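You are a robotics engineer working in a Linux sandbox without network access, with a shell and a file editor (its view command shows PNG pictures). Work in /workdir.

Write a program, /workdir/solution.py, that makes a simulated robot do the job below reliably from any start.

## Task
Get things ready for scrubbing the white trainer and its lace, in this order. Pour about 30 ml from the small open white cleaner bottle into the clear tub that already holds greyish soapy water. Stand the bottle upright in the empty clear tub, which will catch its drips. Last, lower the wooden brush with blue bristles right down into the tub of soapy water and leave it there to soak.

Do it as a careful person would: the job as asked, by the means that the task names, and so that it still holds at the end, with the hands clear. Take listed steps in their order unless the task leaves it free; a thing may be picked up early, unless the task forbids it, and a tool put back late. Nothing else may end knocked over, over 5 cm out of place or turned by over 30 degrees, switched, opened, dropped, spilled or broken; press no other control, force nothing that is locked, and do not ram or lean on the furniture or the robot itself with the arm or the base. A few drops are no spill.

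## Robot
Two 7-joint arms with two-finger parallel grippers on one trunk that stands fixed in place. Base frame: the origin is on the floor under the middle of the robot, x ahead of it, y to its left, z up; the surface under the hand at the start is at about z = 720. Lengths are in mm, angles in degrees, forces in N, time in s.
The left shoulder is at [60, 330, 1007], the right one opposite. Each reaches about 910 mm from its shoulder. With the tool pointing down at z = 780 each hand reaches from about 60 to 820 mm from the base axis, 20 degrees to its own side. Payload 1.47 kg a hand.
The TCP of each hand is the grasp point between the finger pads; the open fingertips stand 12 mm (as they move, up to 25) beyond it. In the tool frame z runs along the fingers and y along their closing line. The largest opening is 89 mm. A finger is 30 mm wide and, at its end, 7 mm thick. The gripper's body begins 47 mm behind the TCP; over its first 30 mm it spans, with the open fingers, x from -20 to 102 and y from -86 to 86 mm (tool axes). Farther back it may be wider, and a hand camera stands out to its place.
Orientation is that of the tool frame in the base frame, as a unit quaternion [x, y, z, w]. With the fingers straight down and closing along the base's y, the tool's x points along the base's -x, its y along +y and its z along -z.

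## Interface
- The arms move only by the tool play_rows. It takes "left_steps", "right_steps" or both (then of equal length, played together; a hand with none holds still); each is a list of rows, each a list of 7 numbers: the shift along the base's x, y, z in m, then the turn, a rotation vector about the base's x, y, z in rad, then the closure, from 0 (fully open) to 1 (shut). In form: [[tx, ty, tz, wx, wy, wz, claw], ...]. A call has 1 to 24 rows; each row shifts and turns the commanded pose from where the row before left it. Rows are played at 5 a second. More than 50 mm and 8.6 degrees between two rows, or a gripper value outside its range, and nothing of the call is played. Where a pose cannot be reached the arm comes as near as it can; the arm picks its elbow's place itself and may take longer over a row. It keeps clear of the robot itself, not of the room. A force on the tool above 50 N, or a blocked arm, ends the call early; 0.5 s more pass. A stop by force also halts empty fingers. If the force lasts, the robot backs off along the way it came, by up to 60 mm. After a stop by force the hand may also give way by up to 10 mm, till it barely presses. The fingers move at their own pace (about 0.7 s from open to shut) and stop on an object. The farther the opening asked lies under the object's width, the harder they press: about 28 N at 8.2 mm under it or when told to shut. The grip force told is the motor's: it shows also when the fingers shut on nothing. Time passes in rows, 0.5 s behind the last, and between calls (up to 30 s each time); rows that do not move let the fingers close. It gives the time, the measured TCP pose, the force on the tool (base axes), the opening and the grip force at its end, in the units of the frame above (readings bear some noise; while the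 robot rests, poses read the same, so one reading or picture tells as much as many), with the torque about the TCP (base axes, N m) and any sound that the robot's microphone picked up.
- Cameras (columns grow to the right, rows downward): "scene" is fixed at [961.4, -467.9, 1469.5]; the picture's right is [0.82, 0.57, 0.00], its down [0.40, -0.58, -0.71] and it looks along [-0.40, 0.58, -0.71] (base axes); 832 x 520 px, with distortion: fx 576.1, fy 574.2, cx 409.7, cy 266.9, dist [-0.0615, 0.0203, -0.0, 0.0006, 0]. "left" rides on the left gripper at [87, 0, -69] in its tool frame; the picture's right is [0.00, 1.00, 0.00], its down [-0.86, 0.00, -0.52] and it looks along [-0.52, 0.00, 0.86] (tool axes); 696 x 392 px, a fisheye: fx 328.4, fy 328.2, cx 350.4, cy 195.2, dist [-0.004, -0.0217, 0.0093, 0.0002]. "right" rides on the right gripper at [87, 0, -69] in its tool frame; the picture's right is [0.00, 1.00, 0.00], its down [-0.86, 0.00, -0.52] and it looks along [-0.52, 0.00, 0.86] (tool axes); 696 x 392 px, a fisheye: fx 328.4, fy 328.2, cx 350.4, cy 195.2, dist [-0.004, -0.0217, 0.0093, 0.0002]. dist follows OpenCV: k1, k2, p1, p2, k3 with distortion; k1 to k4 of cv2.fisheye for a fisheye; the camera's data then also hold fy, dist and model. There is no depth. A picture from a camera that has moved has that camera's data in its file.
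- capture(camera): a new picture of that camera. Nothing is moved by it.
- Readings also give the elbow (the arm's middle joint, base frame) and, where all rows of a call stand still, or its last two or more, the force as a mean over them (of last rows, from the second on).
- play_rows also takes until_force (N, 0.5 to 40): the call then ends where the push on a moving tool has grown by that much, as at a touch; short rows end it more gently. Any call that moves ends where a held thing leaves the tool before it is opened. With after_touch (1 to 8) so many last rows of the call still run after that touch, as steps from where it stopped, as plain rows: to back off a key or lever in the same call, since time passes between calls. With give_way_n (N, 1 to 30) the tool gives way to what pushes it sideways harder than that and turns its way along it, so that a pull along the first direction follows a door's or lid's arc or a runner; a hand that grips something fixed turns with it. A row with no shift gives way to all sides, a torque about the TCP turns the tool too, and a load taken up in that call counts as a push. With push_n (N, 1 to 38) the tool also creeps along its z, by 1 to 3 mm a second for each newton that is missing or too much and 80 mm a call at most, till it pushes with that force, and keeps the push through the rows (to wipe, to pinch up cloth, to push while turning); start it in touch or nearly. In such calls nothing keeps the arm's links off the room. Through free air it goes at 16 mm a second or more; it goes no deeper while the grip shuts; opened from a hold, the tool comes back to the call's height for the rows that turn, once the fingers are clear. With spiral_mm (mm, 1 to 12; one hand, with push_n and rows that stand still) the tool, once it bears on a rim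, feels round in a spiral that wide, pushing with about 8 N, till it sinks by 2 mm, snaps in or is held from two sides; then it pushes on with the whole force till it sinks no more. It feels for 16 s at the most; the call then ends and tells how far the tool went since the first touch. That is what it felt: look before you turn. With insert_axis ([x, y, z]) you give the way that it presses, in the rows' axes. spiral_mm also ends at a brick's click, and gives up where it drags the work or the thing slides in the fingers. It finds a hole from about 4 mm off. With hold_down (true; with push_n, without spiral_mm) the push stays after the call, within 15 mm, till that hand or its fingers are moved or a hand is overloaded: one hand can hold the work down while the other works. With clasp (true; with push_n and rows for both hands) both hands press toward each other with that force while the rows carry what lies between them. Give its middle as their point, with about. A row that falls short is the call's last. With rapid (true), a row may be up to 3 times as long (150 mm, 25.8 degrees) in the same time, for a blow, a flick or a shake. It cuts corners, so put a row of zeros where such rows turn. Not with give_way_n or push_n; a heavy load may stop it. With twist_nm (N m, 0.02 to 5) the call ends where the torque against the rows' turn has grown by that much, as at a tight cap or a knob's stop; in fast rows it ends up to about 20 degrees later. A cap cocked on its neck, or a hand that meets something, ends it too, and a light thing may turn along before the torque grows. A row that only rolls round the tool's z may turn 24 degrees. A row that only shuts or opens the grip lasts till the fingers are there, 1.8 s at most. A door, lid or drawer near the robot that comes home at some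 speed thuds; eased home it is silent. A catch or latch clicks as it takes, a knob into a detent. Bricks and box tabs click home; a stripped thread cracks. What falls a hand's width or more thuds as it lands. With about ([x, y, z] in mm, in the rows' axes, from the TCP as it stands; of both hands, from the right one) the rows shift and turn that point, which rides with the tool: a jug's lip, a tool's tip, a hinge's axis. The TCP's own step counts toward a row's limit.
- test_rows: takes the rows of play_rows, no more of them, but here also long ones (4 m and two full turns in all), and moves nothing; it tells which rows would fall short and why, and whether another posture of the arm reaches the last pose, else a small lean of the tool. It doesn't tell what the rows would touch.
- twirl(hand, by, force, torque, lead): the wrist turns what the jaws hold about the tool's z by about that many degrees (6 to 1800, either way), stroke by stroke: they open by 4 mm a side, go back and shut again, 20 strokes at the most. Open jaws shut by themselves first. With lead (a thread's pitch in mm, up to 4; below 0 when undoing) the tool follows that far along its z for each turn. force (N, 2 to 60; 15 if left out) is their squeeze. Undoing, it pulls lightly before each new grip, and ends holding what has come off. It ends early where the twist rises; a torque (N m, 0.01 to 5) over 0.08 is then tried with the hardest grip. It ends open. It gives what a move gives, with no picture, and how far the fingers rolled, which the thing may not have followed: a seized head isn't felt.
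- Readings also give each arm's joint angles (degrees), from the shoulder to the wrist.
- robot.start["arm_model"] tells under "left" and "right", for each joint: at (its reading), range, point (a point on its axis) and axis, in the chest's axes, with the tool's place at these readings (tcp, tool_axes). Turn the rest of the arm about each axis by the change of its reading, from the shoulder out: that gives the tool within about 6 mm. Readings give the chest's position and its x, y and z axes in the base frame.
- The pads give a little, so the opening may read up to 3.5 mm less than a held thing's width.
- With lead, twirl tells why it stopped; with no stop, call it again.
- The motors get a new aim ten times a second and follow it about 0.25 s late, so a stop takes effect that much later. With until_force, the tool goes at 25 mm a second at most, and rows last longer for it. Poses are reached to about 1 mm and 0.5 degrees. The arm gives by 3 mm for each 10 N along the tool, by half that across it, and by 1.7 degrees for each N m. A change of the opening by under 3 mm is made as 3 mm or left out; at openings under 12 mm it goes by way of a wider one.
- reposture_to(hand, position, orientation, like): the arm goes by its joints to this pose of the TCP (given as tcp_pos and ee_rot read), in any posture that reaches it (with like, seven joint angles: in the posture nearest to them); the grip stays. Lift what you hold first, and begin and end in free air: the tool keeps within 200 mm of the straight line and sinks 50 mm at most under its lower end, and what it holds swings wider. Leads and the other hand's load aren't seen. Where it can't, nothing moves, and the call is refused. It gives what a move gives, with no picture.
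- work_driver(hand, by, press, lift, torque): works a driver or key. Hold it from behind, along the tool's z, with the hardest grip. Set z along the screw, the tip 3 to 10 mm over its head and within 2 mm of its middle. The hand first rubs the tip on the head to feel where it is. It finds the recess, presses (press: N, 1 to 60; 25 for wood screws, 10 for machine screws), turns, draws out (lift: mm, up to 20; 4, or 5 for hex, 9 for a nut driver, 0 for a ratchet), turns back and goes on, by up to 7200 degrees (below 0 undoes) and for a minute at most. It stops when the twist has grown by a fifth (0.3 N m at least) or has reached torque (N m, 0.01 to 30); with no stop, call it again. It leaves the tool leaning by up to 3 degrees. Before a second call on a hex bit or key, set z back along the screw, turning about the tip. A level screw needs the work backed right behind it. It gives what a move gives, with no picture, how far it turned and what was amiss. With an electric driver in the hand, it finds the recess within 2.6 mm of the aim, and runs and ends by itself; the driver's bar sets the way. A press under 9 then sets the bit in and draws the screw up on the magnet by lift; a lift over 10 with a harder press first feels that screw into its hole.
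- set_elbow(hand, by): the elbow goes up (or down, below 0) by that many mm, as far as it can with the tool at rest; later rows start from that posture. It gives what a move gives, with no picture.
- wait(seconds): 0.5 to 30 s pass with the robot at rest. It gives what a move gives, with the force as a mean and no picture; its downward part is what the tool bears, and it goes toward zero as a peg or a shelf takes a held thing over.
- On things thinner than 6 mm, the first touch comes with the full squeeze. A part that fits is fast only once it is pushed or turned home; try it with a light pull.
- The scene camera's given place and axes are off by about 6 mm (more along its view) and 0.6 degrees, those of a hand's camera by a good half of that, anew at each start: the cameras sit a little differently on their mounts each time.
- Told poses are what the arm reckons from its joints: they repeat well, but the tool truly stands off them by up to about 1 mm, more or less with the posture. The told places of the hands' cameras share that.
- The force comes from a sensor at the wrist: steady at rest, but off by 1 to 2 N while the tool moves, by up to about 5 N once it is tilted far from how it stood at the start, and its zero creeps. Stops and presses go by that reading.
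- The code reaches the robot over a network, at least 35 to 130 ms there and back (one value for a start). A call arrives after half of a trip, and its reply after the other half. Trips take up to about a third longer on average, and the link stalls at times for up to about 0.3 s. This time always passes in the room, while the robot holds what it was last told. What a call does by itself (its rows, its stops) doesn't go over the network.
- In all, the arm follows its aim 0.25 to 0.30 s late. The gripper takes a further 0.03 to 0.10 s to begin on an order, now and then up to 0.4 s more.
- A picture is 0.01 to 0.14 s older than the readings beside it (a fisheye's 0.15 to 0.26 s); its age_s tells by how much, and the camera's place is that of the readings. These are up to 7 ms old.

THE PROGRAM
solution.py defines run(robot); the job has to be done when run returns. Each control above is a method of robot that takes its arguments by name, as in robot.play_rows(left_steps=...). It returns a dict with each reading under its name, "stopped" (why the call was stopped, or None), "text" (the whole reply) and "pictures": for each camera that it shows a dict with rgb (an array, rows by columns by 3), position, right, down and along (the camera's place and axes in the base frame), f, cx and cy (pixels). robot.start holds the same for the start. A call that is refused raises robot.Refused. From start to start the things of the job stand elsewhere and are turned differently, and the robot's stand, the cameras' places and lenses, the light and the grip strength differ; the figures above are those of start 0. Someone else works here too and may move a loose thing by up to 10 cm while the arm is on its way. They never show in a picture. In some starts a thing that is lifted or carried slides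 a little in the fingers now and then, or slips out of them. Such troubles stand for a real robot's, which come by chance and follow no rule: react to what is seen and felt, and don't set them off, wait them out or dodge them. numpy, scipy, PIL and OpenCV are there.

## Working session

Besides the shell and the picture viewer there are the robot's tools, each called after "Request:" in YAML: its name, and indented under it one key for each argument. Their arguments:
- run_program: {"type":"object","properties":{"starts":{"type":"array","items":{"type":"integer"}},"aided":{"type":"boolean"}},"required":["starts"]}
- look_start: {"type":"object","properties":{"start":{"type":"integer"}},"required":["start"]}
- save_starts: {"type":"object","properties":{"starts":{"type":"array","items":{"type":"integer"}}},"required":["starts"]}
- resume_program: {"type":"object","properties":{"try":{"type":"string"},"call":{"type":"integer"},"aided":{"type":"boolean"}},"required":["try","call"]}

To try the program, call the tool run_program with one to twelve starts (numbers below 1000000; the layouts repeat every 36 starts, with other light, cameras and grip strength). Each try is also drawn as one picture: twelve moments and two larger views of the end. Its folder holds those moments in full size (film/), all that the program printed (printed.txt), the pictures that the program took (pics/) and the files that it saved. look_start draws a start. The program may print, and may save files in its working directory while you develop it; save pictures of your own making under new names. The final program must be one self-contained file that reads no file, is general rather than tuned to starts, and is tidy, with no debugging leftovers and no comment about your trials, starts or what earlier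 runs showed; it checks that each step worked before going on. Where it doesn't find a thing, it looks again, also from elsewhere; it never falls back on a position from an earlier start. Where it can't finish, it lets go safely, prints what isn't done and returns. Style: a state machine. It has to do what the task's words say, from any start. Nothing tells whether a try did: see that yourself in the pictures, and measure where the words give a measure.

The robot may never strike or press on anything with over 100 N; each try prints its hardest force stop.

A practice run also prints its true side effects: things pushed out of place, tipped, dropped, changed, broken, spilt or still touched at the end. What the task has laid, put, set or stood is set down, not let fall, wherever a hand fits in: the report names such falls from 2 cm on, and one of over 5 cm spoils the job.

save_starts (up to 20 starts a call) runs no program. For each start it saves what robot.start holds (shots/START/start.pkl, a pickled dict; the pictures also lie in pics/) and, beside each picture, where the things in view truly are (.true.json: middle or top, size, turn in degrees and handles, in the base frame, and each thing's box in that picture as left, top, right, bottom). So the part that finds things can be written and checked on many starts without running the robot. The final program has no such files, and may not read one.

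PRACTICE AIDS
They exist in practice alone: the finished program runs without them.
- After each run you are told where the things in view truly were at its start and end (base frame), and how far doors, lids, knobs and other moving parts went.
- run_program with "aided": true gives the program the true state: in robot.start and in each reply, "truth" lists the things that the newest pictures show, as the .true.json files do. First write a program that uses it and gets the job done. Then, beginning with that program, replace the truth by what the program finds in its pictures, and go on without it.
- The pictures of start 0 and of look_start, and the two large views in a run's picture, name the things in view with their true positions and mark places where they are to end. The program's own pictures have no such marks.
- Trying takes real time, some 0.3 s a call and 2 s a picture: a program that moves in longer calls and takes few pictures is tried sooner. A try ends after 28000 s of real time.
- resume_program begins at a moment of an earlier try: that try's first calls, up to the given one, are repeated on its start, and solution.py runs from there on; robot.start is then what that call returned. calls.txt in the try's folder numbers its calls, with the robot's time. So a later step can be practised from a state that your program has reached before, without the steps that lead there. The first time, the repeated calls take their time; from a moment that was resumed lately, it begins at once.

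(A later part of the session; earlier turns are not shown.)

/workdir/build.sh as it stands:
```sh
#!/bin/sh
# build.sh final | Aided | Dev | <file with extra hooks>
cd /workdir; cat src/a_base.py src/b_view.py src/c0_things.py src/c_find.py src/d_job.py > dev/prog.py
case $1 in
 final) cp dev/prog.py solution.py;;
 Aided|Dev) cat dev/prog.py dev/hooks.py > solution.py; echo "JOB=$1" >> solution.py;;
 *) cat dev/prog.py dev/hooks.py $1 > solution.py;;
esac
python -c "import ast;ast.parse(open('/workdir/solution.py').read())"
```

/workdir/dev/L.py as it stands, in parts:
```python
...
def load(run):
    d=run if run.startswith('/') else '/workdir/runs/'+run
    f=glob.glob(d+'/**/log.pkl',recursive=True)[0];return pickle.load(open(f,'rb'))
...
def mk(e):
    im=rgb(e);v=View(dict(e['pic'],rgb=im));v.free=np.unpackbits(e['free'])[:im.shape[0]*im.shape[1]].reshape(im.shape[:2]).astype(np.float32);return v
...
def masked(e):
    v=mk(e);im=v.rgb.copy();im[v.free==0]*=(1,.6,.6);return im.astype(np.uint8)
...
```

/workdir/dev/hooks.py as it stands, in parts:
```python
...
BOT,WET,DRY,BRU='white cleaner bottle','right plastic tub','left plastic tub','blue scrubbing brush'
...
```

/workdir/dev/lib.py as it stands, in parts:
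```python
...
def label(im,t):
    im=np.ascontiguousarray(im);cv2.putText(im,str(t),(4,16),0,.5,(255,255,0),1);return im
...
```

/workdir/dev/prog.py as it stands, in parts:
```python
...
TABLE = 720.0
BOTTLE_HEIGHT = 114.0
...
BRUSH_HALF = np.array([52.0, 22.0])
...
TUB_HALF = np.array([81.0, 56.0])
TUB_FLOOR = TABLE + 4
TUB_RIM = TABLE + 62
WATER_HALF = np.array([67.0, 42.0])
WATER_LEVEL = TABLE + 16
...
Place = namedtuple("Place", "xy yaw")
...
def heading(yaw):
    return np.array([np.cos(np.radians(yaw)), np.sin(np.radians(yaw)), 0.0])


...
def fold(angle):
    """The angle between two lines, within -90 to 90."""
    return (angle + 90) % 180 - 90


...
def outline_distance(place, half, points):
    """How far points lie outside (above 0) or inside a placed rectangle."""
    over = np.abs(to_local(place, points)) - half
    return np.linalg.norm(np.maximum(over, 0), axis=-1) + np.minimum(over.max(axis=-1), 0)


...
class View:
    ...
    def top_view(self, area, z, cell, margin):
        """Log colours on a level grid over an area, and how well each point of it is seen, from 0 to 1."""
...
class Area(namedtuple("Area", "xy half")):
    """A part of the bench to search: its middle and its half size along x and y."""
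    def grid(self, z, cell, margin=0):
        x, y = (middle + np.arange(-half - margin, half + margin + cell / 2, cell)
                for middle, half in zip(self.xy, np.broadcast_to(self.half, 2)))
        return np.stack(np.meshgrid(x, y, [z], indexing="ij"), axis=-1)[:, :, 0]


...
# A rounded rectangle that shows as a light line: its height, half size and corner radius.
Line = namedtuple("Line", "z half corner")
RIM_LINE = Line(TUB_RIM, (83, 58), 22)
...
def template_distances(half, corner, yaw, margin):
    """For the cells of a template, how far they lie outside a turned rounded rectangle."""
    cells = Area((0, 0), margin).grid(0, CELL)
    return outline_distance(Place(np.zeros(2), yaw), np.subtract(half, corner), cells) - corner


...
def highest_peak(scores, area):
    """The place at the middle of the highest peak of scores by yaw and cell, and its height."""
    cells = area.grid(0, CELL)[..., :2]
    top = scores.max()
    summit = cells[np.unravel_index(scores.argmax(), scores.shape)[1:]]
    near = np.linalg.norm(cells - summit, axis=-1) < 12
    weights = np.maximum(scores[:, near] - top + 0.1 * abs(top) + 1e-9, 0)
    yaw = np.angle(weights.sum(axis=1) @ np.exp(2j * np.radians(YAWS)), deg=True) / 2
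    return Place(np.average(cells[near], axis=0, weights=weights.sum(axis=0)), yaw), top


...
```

View /workdir/view/a.png

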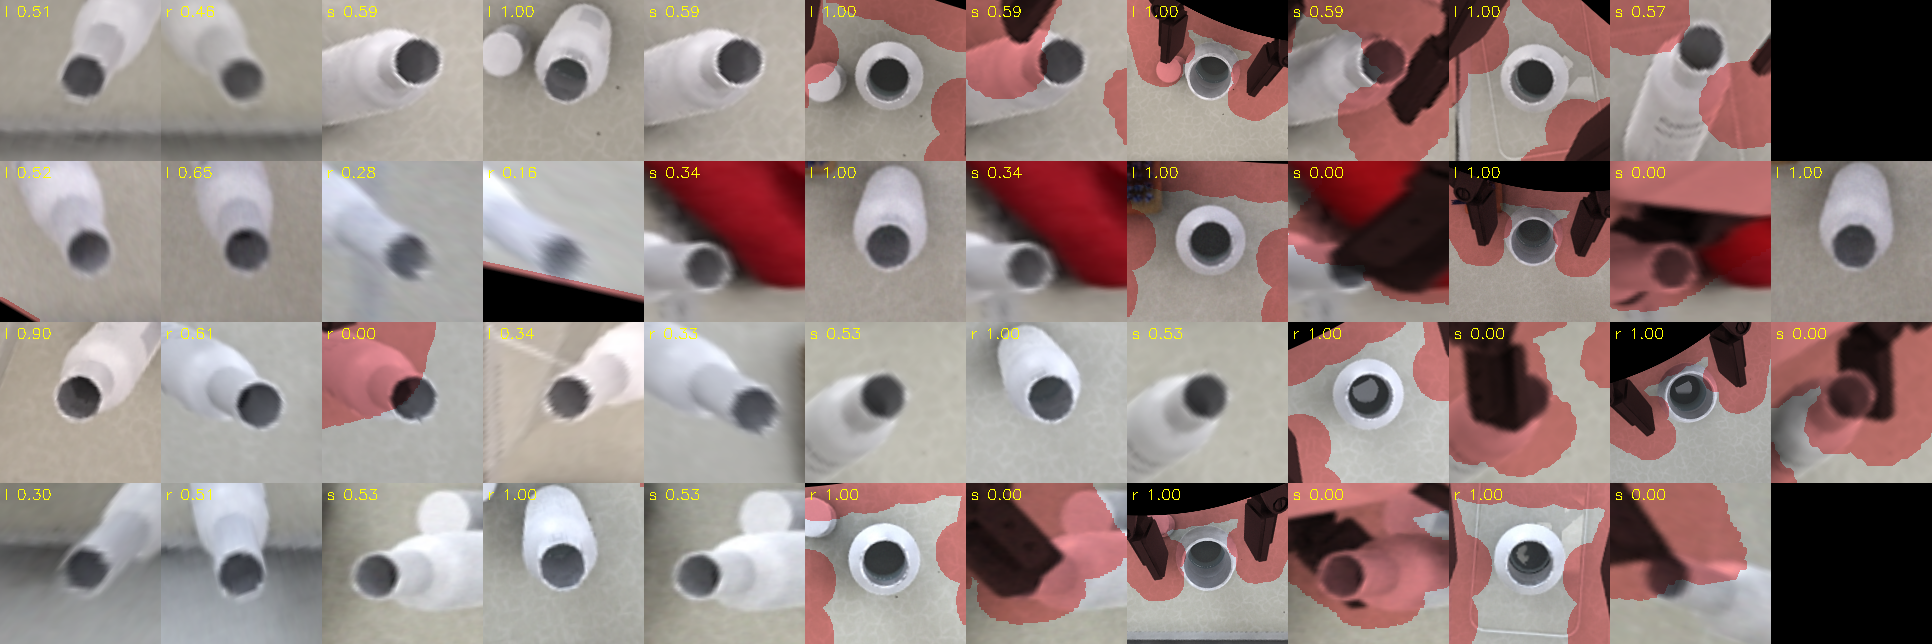

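```bash
cd /workdir && cat > src/c0_things.py <<'E'


# ---------------------------------------------------------------- things on the bench

CELL = 2
YAWS = np.arange(0, 180, 4)
BENCH = Area((710, -40), (290, 440))

# A rounded rectangle: its height, half size and corner radius.
Outline = namedtuple("Outline", "z half corner")
TUB_LINES = (Outline(TUB_RIM, (83, 58), 22), Outline(TUB_FLOOR, (68.5, 43.5), 11))
TUB_MARGIN = 100
BRUSH_MARGIN = 64


def template_distances(half, corner, yaw, margin):
    """For the cells of a template, how far they lie outside a turned rounded rectangle."""
    cells = Area((0, 0), margin).grid(0, CELL)
    return outline_distance(Place(np.zeros(2), yaw), np.subtract(half, corner), cells) - corner


def match(field, template):
    """How well a template fits a field, for each yaw and each cell."""
    return np.array([cv2.matchTemplate(np.float32(field), template(yaw), cv2.TM_CCORR) for yaw in YAWS])


def pooled(scores):
    """The sum of several views' scores, each widened by as much as the cameras may disagree."""
    return sum(0.3 * score + 0.7 * ndimage.maximum_filter(score, (1, 5, 5)) for score in scores)


def highest_peak(scores, area):
    """The place at the middle of the highest peak of scores by yaw and cell, and its height."""
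    cells = area.grid(0, CELL)[..., :2]
    top = scores.max()
    summit = cells[np.unravel_index(scores.argmax(), scores.shape)[1:]]
    near = np.linalg.norm(cells - summit, axis=-1) < 12
    weights = np.maximum(scores[:, near] - top + 0.1 * abs(top) + 1e-6, 1e-12)
    yaw = np.angle(weights.sum(axis=1) @ np.exp(2j * np.radians(YAWS[:len(scores)])), deg=True) / 2
    return Place(np.average(cells[near], axis=0, weights=weights.sum(axis=0)), yaw), top


def line_field(view, area, z):
    """Thin light lines at a height, as vectors that turn by twice the lines' direction."""
    colour, weight = view.top_view(area, z, 1, TUB_MARGIN)
    light = cv2.GaussianBlur(colour.mean(axis=2), (0, 0), 1.3)
    xx, xy, yy = (cv2.Sobel(light, -1, order, 2 - order) / 4 for order in (0, 1, 2))
    field = np.dstack([yy - xx, -2 * xy]) * ((xx + yy < 0) & (weight > 0))[..., None]
    field = cv2.GaussianBlur(field, (0, 0), 2.2)
    return (field * (weight / (np.linalg.norm(field, axis=2) + 0.0006))[..., None])[::CELL, ::CELL]


@functools.cache
def tub_template(yaw):
    layers = []
    for line in TUB_LINES:
        distances = template_distances(line.half, line.corner, yaw, TUB_MARGIN)
        normal = np.arctan2(*np.gradient(distances)[::-1])
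        strength = np.exp(-(distances / 1.5) ** 2 / 2)
        layers += [part(2 * normal) * strength / strength.sum() for part in (np.cos, np.sin)]
    return np.float32(np.dstack(layers))


def tub_scores(views, area):
    """A clear tub shows as two light lines, one round its rim and one round its floor."""
    return pooled(match(np.dstack([line_field(view, area, line.z) for line in TUB_LINES]), tub_template)
                  for view in views)


def apart_from(tub, area):
    """The cells of an area where another tub's middle can lie."""
    return outline_distance(tub, TUB_HALF, area.grid(0, CELL)) > TUB_HALF[1] - 12


def wetness(views, tub):
    """How much lighter and greyer it is just inside a tub's floor line than just outside, as where water stands."""
    area = Area(tub.xy, TUB_MARGIN)
    distances = outline_distance(tub, WATER_HALF, area.grid(0, CELL))
    steps, weights = [], []
    for view in views:
        colour, weight = view.top_view(area, WATER_LEVEL, CELL, 0)
        inner, outer = ((weight > 0) & (abs(distances - middle) < 5) for middle in (-9, 8))
        if min(inner.sum(), outer.sum()) > 200:
            steps.append(np.median(colour[inner], axis=0) - np.median(colour[outer], axis=0))
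            weights.append(weight[inner].sum())
    wetness.steps = np.average(steps, axis=0, weights=weights)
    return np.average(steps, axis=0, weights=weights)[2] if steps else 0.0


def against_bench(colour, weight):
    """Log colours less the bench's own."""
    return colour - (np.median(colour[weight > 0], axis=0) if weight.any() else 0)


@functools.cache
def brush_template(yaw):
    inside = 1 / (1 + np.exp(template_distances(BRUSH_HALF, 6, yaw, BRUSH_MARGIN) / 3))
    return np.float32(inside / inside.sum())


def brush_scores(views, area):
    """The brush shows as a block of dark blue with a border of wood."""
    field = 0
    for view in views:
        colour, weight = view.top_view(area, TABLE + 26, CELL, BRUSH_MARGIN)
        red, green, blue = np.moveaxis(against_bench(colour, weight), -1, 0)
        bristles = (blue - red > 0.25) & (blue - green > 0.2) & (red < -0.7) & (red < green + 0.2)
        bristles = cv2.morphologyEx(np.float32(bristles), cv2.MORPH_CLOSE, np.ones((5, 5)))
        colour, _ = view.top_view(area, TABLE + 12, CELL, BRUSH_MARGIN)
        red, green, blue = np.moveaxis(against_bench(colour, weight), -1, 0)
        wood = (green - blue > 0.12) & (red - green > 0.1) & (red - green < 0.6)
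        field = field + weight ** 2 * (np.maximum(1.4 * bristles, 0.8 * wood) - 0.4)
    return match(field, brush_template)


def bottle_scores(views, area):
    """The standing bottle shows as a dark grey disc in a light ring, at the height of its mouth."""
    margin, scores = 16, []
    for view in views:
        colour, weight = view.top_view(area, TABLE + BOTTLE_HEIGHT + 1, 1, margin)
        colour = cv2.GaussianBlur(against_bench(colour, weight), (0, 0), 0.7)
        light, tint = colour.mean(axis=2), np.ptp(colour, axis=2)

        def at(image, radius, angle):
            row, column = np.rint(margin + radius * heading(angle)[:2]).astype(int)
            return image[row:row + len(image) - 2 * margin:CELL, column:column + image.shape[1] - 2 * margin:CELL]

        votes = []
        for angle in range(0, 360, 20):
            inner, outer = at(light, 8.5, angle), np.maximum(at(light, 11.5, angle), at(light, 13, angle))
            vote = np.minimum.reduce([(outer - inner - 0.1) / 0.25, (outer + 0.4) / 0.25,
                                      (0.35 - at(tint, 6, angle)) / 0.1])
            votes.append(np.clip(vote, -0.5, 1) * at(weight, 8.5, angle))
        scores.append(np.maximum(np.mean(votes, axis=0), 0)[None] ** 2 / np.maximum(at(weight, 0, 0), 0.3))
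    return pooled(scores)
E
./build.sh Aided; cd dev; cat > t_find.py <<'E'
from L import *
import glob,time
def second(sc,A,pl,r): return (sc*(np.linalg.norm(A.grid(0,2)[...,:2]-pl.xy,axis=-1)>r)).max()
def err(p,t,o=0,yaw=True): return '(%d,%d%s)'%(*np.round(p.xy-t['centre'][:2]),',%d°'%fold(p.yaw-t['yaw']-o) if yaw else '')
if __name__=='__main__':
  for d in sorted(glob.glob('/workdir/runs/'+sys.argv[1])):
    log,mv,_=load(d);E=[e for e in log if 'survey' in e['stack']][:7];T=E[-1]['truth'];V=[mk(e) for e in E if e['cam']!='scene'];t0=time.time()
    sc=bottle_scores(V,BENCH);p,s=highest_peak(sc,BENCH);o='bot %.2f/%.2f%s'%(s,second(sc,BENCH,p,30),err(p,T[BOT],yaw=False))
    sc=brush_scores(V,BENCH);p,s=highest_peak(sc,BENCH);o+=' bru %.2f/%.2f%s'%(s,second(sc,BENCH,p,90),err(p,T[BRU]))
    sc=tub_scores(V,BENCH);R=[]
    for k in range(2):
        p,s=highest_peak(sc,BENCH);sc=sc*apart_from(p,BENCH);wetness(V,p);R.append((np.linalg.norm(p.xy-T[WET]['centre'][:2]),p,s,wetness.steps))
    for (_,p,s,w),nm in zip(sorted(R,key=lambda r:r[0]),(WET,DRY)): o+=' %s %.2f%s w%d,%d'%(nm[0],s,err(p,T[nm],90),w.mean()*1000,(w[2]-w[0])*1000)
    print(d[-2:],o,'3rd %.2f'%sc.max(),'%.0fs'%(time.time()-t0),flush=True)
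E
time python t_find.py '01[35]_*'
```

```text
36 bot 0.99/0.29(-2,2) bru 0.68/0.05(-1,-4,0°) r 3.13(1,0,0°) w35,9 l 3.84(1,2,0°) w-3,4 3rd 1.46 16s
39 bot 2.86/0.29(2,4) bru 0.83/0.06(2,2,0°) r 3.15(4,4,0°) w96,16 l 3.12(3,5,0°) w8,4 3rd 1.33 12s
68 bot 0.70/0.24(4,0) bru 0.98/-0.00(2,3,-1°) r 2.86(2,2,0°) w69,9 l 2.09(2,3,0°) w3,0 3rd 1.86 12s
71 bot 0.90/0.25(1,2) bru 0.64/0.05(-1,3,1°) r 2.85(2,3,0°) w40,9 l 3.40(1,3,0°) w6,0 3rd 1.32 16s
37 bot 2.71/0.35(-1,-4) bru 0.68/0.04(2,-3,-2°) r 2.52(1,-2,0°) w66,14 l 3.79(-1,-2,0°) w0,4 3rd 1.45 14s
38 bot 0.95/0.32(-2,1) bru 1.15/0.02(0,1,0°) r 2.89(1,2,0°) w71,13 l 3.74(0,4,0°) w11,0 3rd 1.59 17s
40 bot 1.13/0.29(11,5) bru 1.15/0.04(5,3,0°) r 3.03(3,2,0°) w99,13 l 3.29(2,1,0°) w10,0 3rd 1.80 18s
41 bot 2.52/0.29(1,2) bru 0.95/0.01(-2,1,-1°) r 1.84(0,4,0°) w73,17 l 3.25(0,0,0°) w12,0 3rd 1.54 18s
42 bot 2.81/0.32(3,3) bru 1.05/0.01(5,3,0°) r 2.80(4,4,0°) w59,12 l 4.09(2,2,0°) w2,0 3rd 1.43 15s
43 bot 1.30/0.28(3,2) bru 1.04/0.01(3,1,0°) r 3.08(5,-1,0°) w59,7 l 3.59(6,-1,0°) w12,2 3rd 1.63 17s
44 bot 0.57/0.28(-3,2) bru 0.90/0.04(-2,0,1°) r 2.93(0,-2,0°) w47,8 l 3.24(0,0,0°) w9,2 3rd 1.46 17s
45 bot 0.79/0.28(-1,1) bru 1.09/0.01(-2,1,0°) r 2.16(1,4,0°) w32,0 l 3.84(0,4,0°) w16,2 3rd 1.50 17s
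46 bot 2.00/0.26(-3,3) bru 0.98/0.02(-4,0,0°) r 2.42(-1,2,0°) w56,10 l 4.02(-1,4,0°) w10,1 3rd 1.68 17s
47 bot 0.81/0.30(4,1) bru 1.23/0.01(4,1,0°) r 2.81(4,2,0°) w48,10 l 4.10(3,2,0°) w5,1 3rd 1.63 12s
48 bot 0.55/0.32(5,1) bru 1.01/0.03(3,1,0°) r 2.29(4,1,0°) w70,13 l 3.78(3,0,0°) w1,1 3rd 1.36 13s
49 bot 0.71/0.29(-1,5) bru 0.87/0.00(-3,1,0°) r 2.62(2,2,0°) w73,14 l 3.03(2,0,0°) w22,5 3rd 1.24 14s
real	4m7.238s
user	3m56.687s
sys	0m13.692s
```

```bash
cd /workdir && python - <<'E'
p='src/c0_things.py';s=open(p).read()
s=s.replace('''            votes.append(np.clip(vote, -0.5, 1) * at(weight, 8.5, angle))
        scores.append(np.maximum(np.mean(votes, axis=0), 0)[None] ** 2 / np.maximum(at(weight, 0, 0), 0.3))
''','''            votes.append(np.clip(vote, -1, 1) * (at(weight, 8.5, angle) > 0))
        scores.append(np.maximum(np.mean(votes, axis=0), 0)[None] ** 3 * np.sqrt(at(weight, 0, 0)))
''')
open(p,'w').write(s)
E
./build.sh Aided; cd dev; cat > t_f2.py <<'E'
from t_find import *
for d in sorted(glob.glob('/workdir/runs/01[35]_*')):
    log,mv,_=load(d);E=[e for e in log if 'survey' in e['stack']][:7];T=E[-1]['truth'];V=[mk(e) for e in E if e['cam']!='scene']
    sc=bottle_scores(V,BENCH);p,s=highest_peak(sc,BENCH);p2,s2=highest_peak(sc*(np.linalg.norm(BENCH.grid(0,2)[...,:2]-p.xy,axis=-1)>30),BENCH)
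    o='bot %.2f/%.2f@%s'%(s,s2,p2.xy.round())
    for nm in (WET,DRY):
        tub=tp(T[nm],90);area=Area(tub.xy,110);D=outline_distance(tub,WATER_HALF,area.grid(0,2));F=[];W=[]
        for v in V:
            c,w=v.top_view(area,736,2,0);m=[(w>0)&(D>a)&(D<b) for a,b in((-50,-4),(-12,-3),(3,11),(22,36))]
            if min(x.sum() for x in m)<200: continue
            a,i,h,f=[np.median(c[x],axis=0) for x in m];l=c.mean(2);hp=abs(l-cv2.GaussianBlur(l,(0,0),2));ch=c-l[...,None]
            a2,f2=[np.median(ch[x],axis=0) for x in (m[0],m[3])]
            F.append([(i-h).mean(),(f-h).mean(),(a2-f2)[2]-(a2-f2)[0],(a2-f2)[1]-(a2-f2)[0],.1*np.log(np.median(hp[m[0]])/np.median(hp[m[3]]))]);W.append(w[m[0]].sum())
        o+=' '+str((np.average(F,axis=0,weights=W)*1000).round().astype(int))
    if d[-2:] in('68','40','46'):
        sc=tub_scores(V,BENCH)*apart_from(tp(T[WET],90),BENCH)*apart_from(tp(T[DRY],90),BENCH);p,s=highest_peak(sc,BENCH);o+=' 3rd %.2f %s %d'%(s,p.xy.round(),p.yaw)
    print(d[-2:],o)
E
python t_f2.py
```

```text
36 bot 1.27/0.07@[584. 350.] [ 47 109  25  10 -80] [-2 27 10  1 -5]
39 bot 3.66/0.07@[604. 209.] [105 140  26  10 -72] [ -1  18   2   0 -23]
68 bot 1.03/0.04@[567. 107.] [ 74 115  22   8 -60] [ 9 35 10  2 -4] 3rd 1.86 [727. 136.] 64
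71 bot 1.06/0.05@[583. 318.] [ 44  91  24   8 -43] [11 36  6  1 -6]
37 bot 3.43/0.08@[586. 310.] [ 68 113  27  10 -72] [  4  35   3   0 -25]
38 bot 1.33/0.17@[802.  24.] [ 92 146  27  10 -89] [ 10  38   8   1 -22]
40 bot 1.31/0.06@[550. 352.] [ 98 149  23   9 -94] [ 15  39   1  -1 -23] 3rd 1.80 [ 736. -272.] -81
41 bot 2.91/0.07@[544. 312.] [ 81 130  30  10 -22] [15 34 14  2 -3]
42 bot 3.33/0.08@[552. 316.] [ 69 106  23   8 -61] [  0  28   5   1 -23]
43 bot 1.77/0.06@[550. 352.] [ 40  91  24   9 -15] [12 24  4  1 -9]
44 bot 0.67/0.06@[583. 352.] [ 51  94  23   9 -73] [ 10  31   5   0 -14]
45 bot 1.06/0.06@[547. 315.] [ 38 104  27  10 -57] [ 6 23  6  0 -3]
46 bot 2.02/0.05@[545. 351.] [ 75 154  31  12 -64] [ 11  21   6   1 -33] 3rd 1.68 [ 735. -271.] -84
47 bot 1.14/0.07@[551. 314.] [ 61 115  25   9 -19] [  2  32   4   0 -23]
48 bot 0.74/0.08@[550. 312.] [ 69 124  26   9 -16] [  1  37   8   1 -16]
49 bot 0.90/0.07@[547. 318.] [ 82 129  28  11 -75] [ 24  40  14   3 -19]
```

```bash
cd /workdir && python - <<'E'
p='src/c0_things.py';s=open(p).read()
s=s.replace('''    field = np.dstack([yy - xx, -2 * xy]) * ((xx + yy < 0) & (weight > 0))[..., None]
''','''    colour = cv2.blur(against_bench(colour, weight), (5, 5))
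    plain = cv2.erode(np.uint8((colour.min(axis=2) > -0.5) & (np.ptp(colour, axis=2) < 0.25)), np.ones((9, 9)))
    field = np.dstack([yy - xx, -2 * xy]) * ((xx + yy < 0) * (weight > 0) * plain)[..., None]
''')
a=s.index("def wetness");b=s.index("@functools.cache\ndef brush_template")
s=s[:a]+'''def wetness(views, tub):
    """Soapy water is greyer than the bench and darkens it round the tub's floor; this tells by how much."""
    area = Area(tub.xy, 110)
    distances = outline_distance(tub, WATER_HALF, area.grid(0, CELL))
    total = count = 0
    for view in views:
        colour, weight = view.top_view(area, WATER_LEVEL, CELL, 0)
        bands = [(weight > 0) & (low < distances) & (distances < high) for low, high in ((-50, -4), (3, 11), (22, 36))]
        if min(band.sum() for band in bands) > 200:
            inside, shade, bench = (np.median(colour[band], axis=0) for band in bands)
            share = weight[bands[0]].sum()
            total += share * (np.mean(bench - shade) + 3 * (inside - bench) @ (-1, 0, 1))
            count += share
    return total / max(count, 1)


def tub_in_sight(views, tub):
    """How much of a tub's lines the views can show, 1 for each line in each clear near view."""
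    area = Area(tub.xy, TUB_MARGIN)
    return sum(np.average(view.top_view(area, line.z, CELL, 0)[1],
                          weights=abs(template_distances(line.half, line.corner, tub.yaw, TUB_MARGIN)) < 2)
               for view in views for line in TUB_LINES)


'''+s[b:]
s=s.replace('''def line_field(''','''def against_bench(colour, weight):
    """Log colours less the bench's own."""
    return colour - (np.median(colour[weight > 0], axis=0) if weight.any() else 0)


def line_field(''')
s=s.replace('''def highest_peak(''','''def nearest_yaw(yaw):
    return np.abs(fold(YAWS - yaw)).argmin()


def highest_peak(''')
open(p,'w').write(s)
E
./build.sh Aided; cd dev; cat > t_f3.py <<'E'
from t_find import *
R={}
def add(k,*x): R.setdefault(k,[]).append(x)
for d in sorted(glob.glob('/workdir/runs/'+sys.argv[1])):
    log,mv,_=load(d);E=[e for e in log if 'survey' in e['stack']][:7];T=E[-1]['truth'];V=[mk(e) for e in E if e['cam']!='scene'];S=mk(E[-1])
    sc=tub_scores(V,BENCH);tubs=[]
    for k in range(2):
        p,s=highest_peak(sc,BENCH);sc=sc*apart_from(p,BENCH);tubs.append((wetness(V,p),p,s))
    tubs.sort(key=lambda t:-t[0]);tb={WET:tubs[0][1],DRY:tubs[1][1]}
    off,s=highest_peak(sum(tub_scores([S],Area(t.xy,28))[[nearest_yaw(t.yaw)]] for t in tb.values()),Area((0,0),28))
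    print(d[-2:],'wet %.2f %.2f dry %.2f %.2f 3rd %.2f scene %.2f'%(tubs[0][0],tubs[0][2],tubs[1][0],tubs[1][2],sc.max(),s),off.xy.round(),flush=True)
    for e,f in zip(log[7:],log[8:]):
        if e['cam']=='scene' or f['cam']!='scene': continue
        W=[mk(e),mk(f)];W[1].origin[:2]-=off.xy;st=e['stack'];T=f['truth']
        state=[x for x in st if x in('take_bottle','pour','stand_bottle','take_brush','soak_brush')][0];far='look_over' in st
        h=e['cam'];low=e['read'][h+'_tcp_pos'][2]<815;op=e['read'][h+'_grip_width']
        key=state+('/far' if far else '/low' if low else '/near')
        if state=='take_bottle' or (state=='stand_bottle' and not e['held']):
            A=Area(np.array(T[BOT]['centre'][:2]),112);sc=bottle_scores(W,A);p,s=highest_peak(sc,A);add('bot '+key,s,second(sc,A,p,30),np.linalg.norm(p.xy-A.xy),0)
        elif state=='take_brush' or (state=='soak_brush' and e['read'][h+'_grasp_force']<5):
            A=Area(np.array(T[BRU]['centre'][:2]),112);sc=brush_scores(W,A);p,s=highest_peak(sc,A);add('bru '+key,s,second(sc,A,p,80),np.linalg.norm(p.xy-A.xy),abs(fold(p.yaw-T[BRU]['yaw'])))
        else:
            nm,ot=(DRY,WET) if state=='stand_bottle' else (WET,DRY);t=tb[nm]
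            A=Area(t.xy,112);sc=tub_scores(W,A)*apart_from(tb[ot],A);p,s=highest_peak(sc,A);here=sc[nearest_yaw(t.yaw),56,56];vis=tub_in_sight(W,t)
            add('tub '+key,here,second(sc,A,t,25),np.linalg.norm(p.xy-A.xy),vis,here/vis,here/s)
for k,r in sorted(R.items()):
    r=np.array(r);print(k,len(r),' | '.join('%.2f %.2f %.2f'%tuple(np.percentile(c,[0,50,100])) for c in r.T),'ratio %.2f'%(r[:,1]/r[:,0]).max())
E
time python t_f3.py '01[35]_*'
```

```text
36 wet 0.17 3.10 dry 0.05 3.77 3rd 1.48 scene 0.76 [ -4. -16.]
39 wet 0.21 3.06 dry 0.03 2.83 3rd 1.16 scene 0.93 [-5.  0.]
68 wet 0.19 2.86 dry 0.07 2.03 3rd 1.05 scene 0.78 [  5. -13.]
71 wet 0.16 2.85 dry 0.05 3.35 3rd 1.16 scene 1.08 [-16.   1.]
37 wet 0.19 2.49 dry 0.04 3.70 3rd 1.35 scene 1.06 [-1. -2.]
38 wet 0.23 2.85 dry 0.05 3.66 3rd 1.23 scene 1.18 [-18.   3.]
40 wet 0.24 2.98 dry 0.04 3.25 3rd 1.31 scene 1.03 [-2.  5.]
41 wet 0.22 1.83 dry 0.06 3.20 3rd 1.19 scene 0.76 [1. 3.]
42 wet 0.17 2.79 dry 0.04 4.01 3rd 1.12 scene 1.31 [ -3. -13.]
43 wet 0.18 2.97 dry 0.04 3.54 3rd 1.23 scene 1.17 [ 9. -4.]
44 wet 0.16 2.89 dry 0.05 3.20 3rd 1.26 scene 1.27 [ 0. 10.]
45 wet 0.17 2.13 dry 0.05 3.83 3rd 1.24 scene 1.10 [0. 1.]
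46 wet 0.24 2.38 dry 0.03 3.90 3rd 1.21 scene 1.11 [-2. -6.]
47 wet 0.19 2.70 dry 0.04 4.01 3rd 1.27 scene 1.38 [1. 3.]
48 wet 0.21 2.29 dry 0.06 3.67 3rd 1.08 scene 0.73 [1. 0.]
49 wet 0.22 2.59 dry 0.07 3.02 3rd 1.11 scene 1.09 [-5. -4.]
bot stand_bottle/near 16 0.96 1.00 1.75 | 0.00 0.00 0.07 | 0.70 2.25 5.28 | 0.00 0.00 0.00 ratio 0.07
bot take_bottle/far 19 1.00 1.47 1.74 | 0.00 0.00 0.03 | 0.81 2.55 4.58 | 0.00 0.00 0.00 ratio 0.03
bot take_bottle/low 19 0.10 0.98 1.00 | 0.00 0.00 0.03 | 0.00 1.86 5.56 | 0.00 0.00 0.00 ratio 0.04
bot take_bottle/near 19 1.00 1.00 1.51 | 0.00 0.00 0.05 | 0.21 2.03 4.90 | 0.00 0.00 0.00 ratio 0.05
bru soak_brush/near 16 0.59 0.76 0.84 | 0.00 0.02 0.08 | 0.55 3.40 7.57 | 0.09 1.04 3.14 ratio 0.10
bru take_brush/far 23 0.39 0.56 0.68 | 0.00 0.00 0.07 | 0.58 2.73 7.21 | 0.10 1.29 3.75 ratio 0.12
bru take_brush/low 25 0.01 0.58 0.84 | 0.00 0.03 0.15 | 0.38 2.65 38.46 | 0.08 1.25 82.80 ratio 0.18
bru take_brush/near 27 0.62 0.73 0.81 | 0.00 0.00 0.06 | 0.39 3.04 7.86 | 0.10 1.34 2.88 ratio 0.08
tub pour/far 41 0.44 0.81 1.16 | 0.28 0.60 0.83 | 0.36 1.60 5.27 | 0.93 1.27 1.77 | 0.47 0.63 0.81 | 0.89 0.99 1.00 ratio 0.89
tub pour/near 18 0.65 1.17 1.41 | 0.46 0.82 0.95 | 0.63 2.31 5.65 | 1.20 1.59 1.99 | 0.47 0.70 0.84 | 0.88 0.98 1.00 ratio 0.86
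tub soak_brush/near 32 0.69 1.08 1.39 | 0.61 0.75 0.99 | 0.17 2.37 8.90 | 1.57 1.98 2.53 | 0.35 0.53 0.66 | 0.79 0.99 1.00 ratio 1.02
tub stand_bottle/far 17 0.45 0.85 1.51 | 0.43 0.53 1.02 | 0.39 1.50 3.12 | 0.98 1.25 2.08 | 0.46 0.67 0.82 | 0.97 0.99 1.00 ratio 0.96
tub stand_bottle/near 16 0.32 0.52 1.05 | 0.30 0.38 0.73 | 0.34 1.21 4.53 | 0.59 0.79 1.54 | 0.52 0.67 0.81 | 0.91 1.00 1.00 ratio 1.00
real	6m42.330s
user	6m32.675s
sys	0m12.627s
```

```bash
cd /workdir/dev; cat > t_f4.py <<'E'
from t_find import *
ims=[]
for d in sorted(glob.glob('/workdir/runs/'+sys.argv[1])):
    log,mv,_=load(d)
    for e in log[7:]:
        if e['cam']=='scene' or e['held']: continue
        st=e['stack'];T=e['truth'];h=e['cam']
        if 'take_bottle' in st: A=Area(np.array(T[BOT]['centre'][:2]),20);s=bottle_scores([mk(e)],A).max()
        elif 'take_brush' in st: A=Area(np.array(T[BRU]['centre'][:2]),20);s=brush_scores([mk(e)],A).max()*2
        else: continue
        if s<.75: ims.append(label(masked(e),'%s %.2f'%(d[-2:],s)))
print(len(ims));grid(ims[:6],3,'a')
E
python t_f4.py '01[35]_*'
```

```text
13
```

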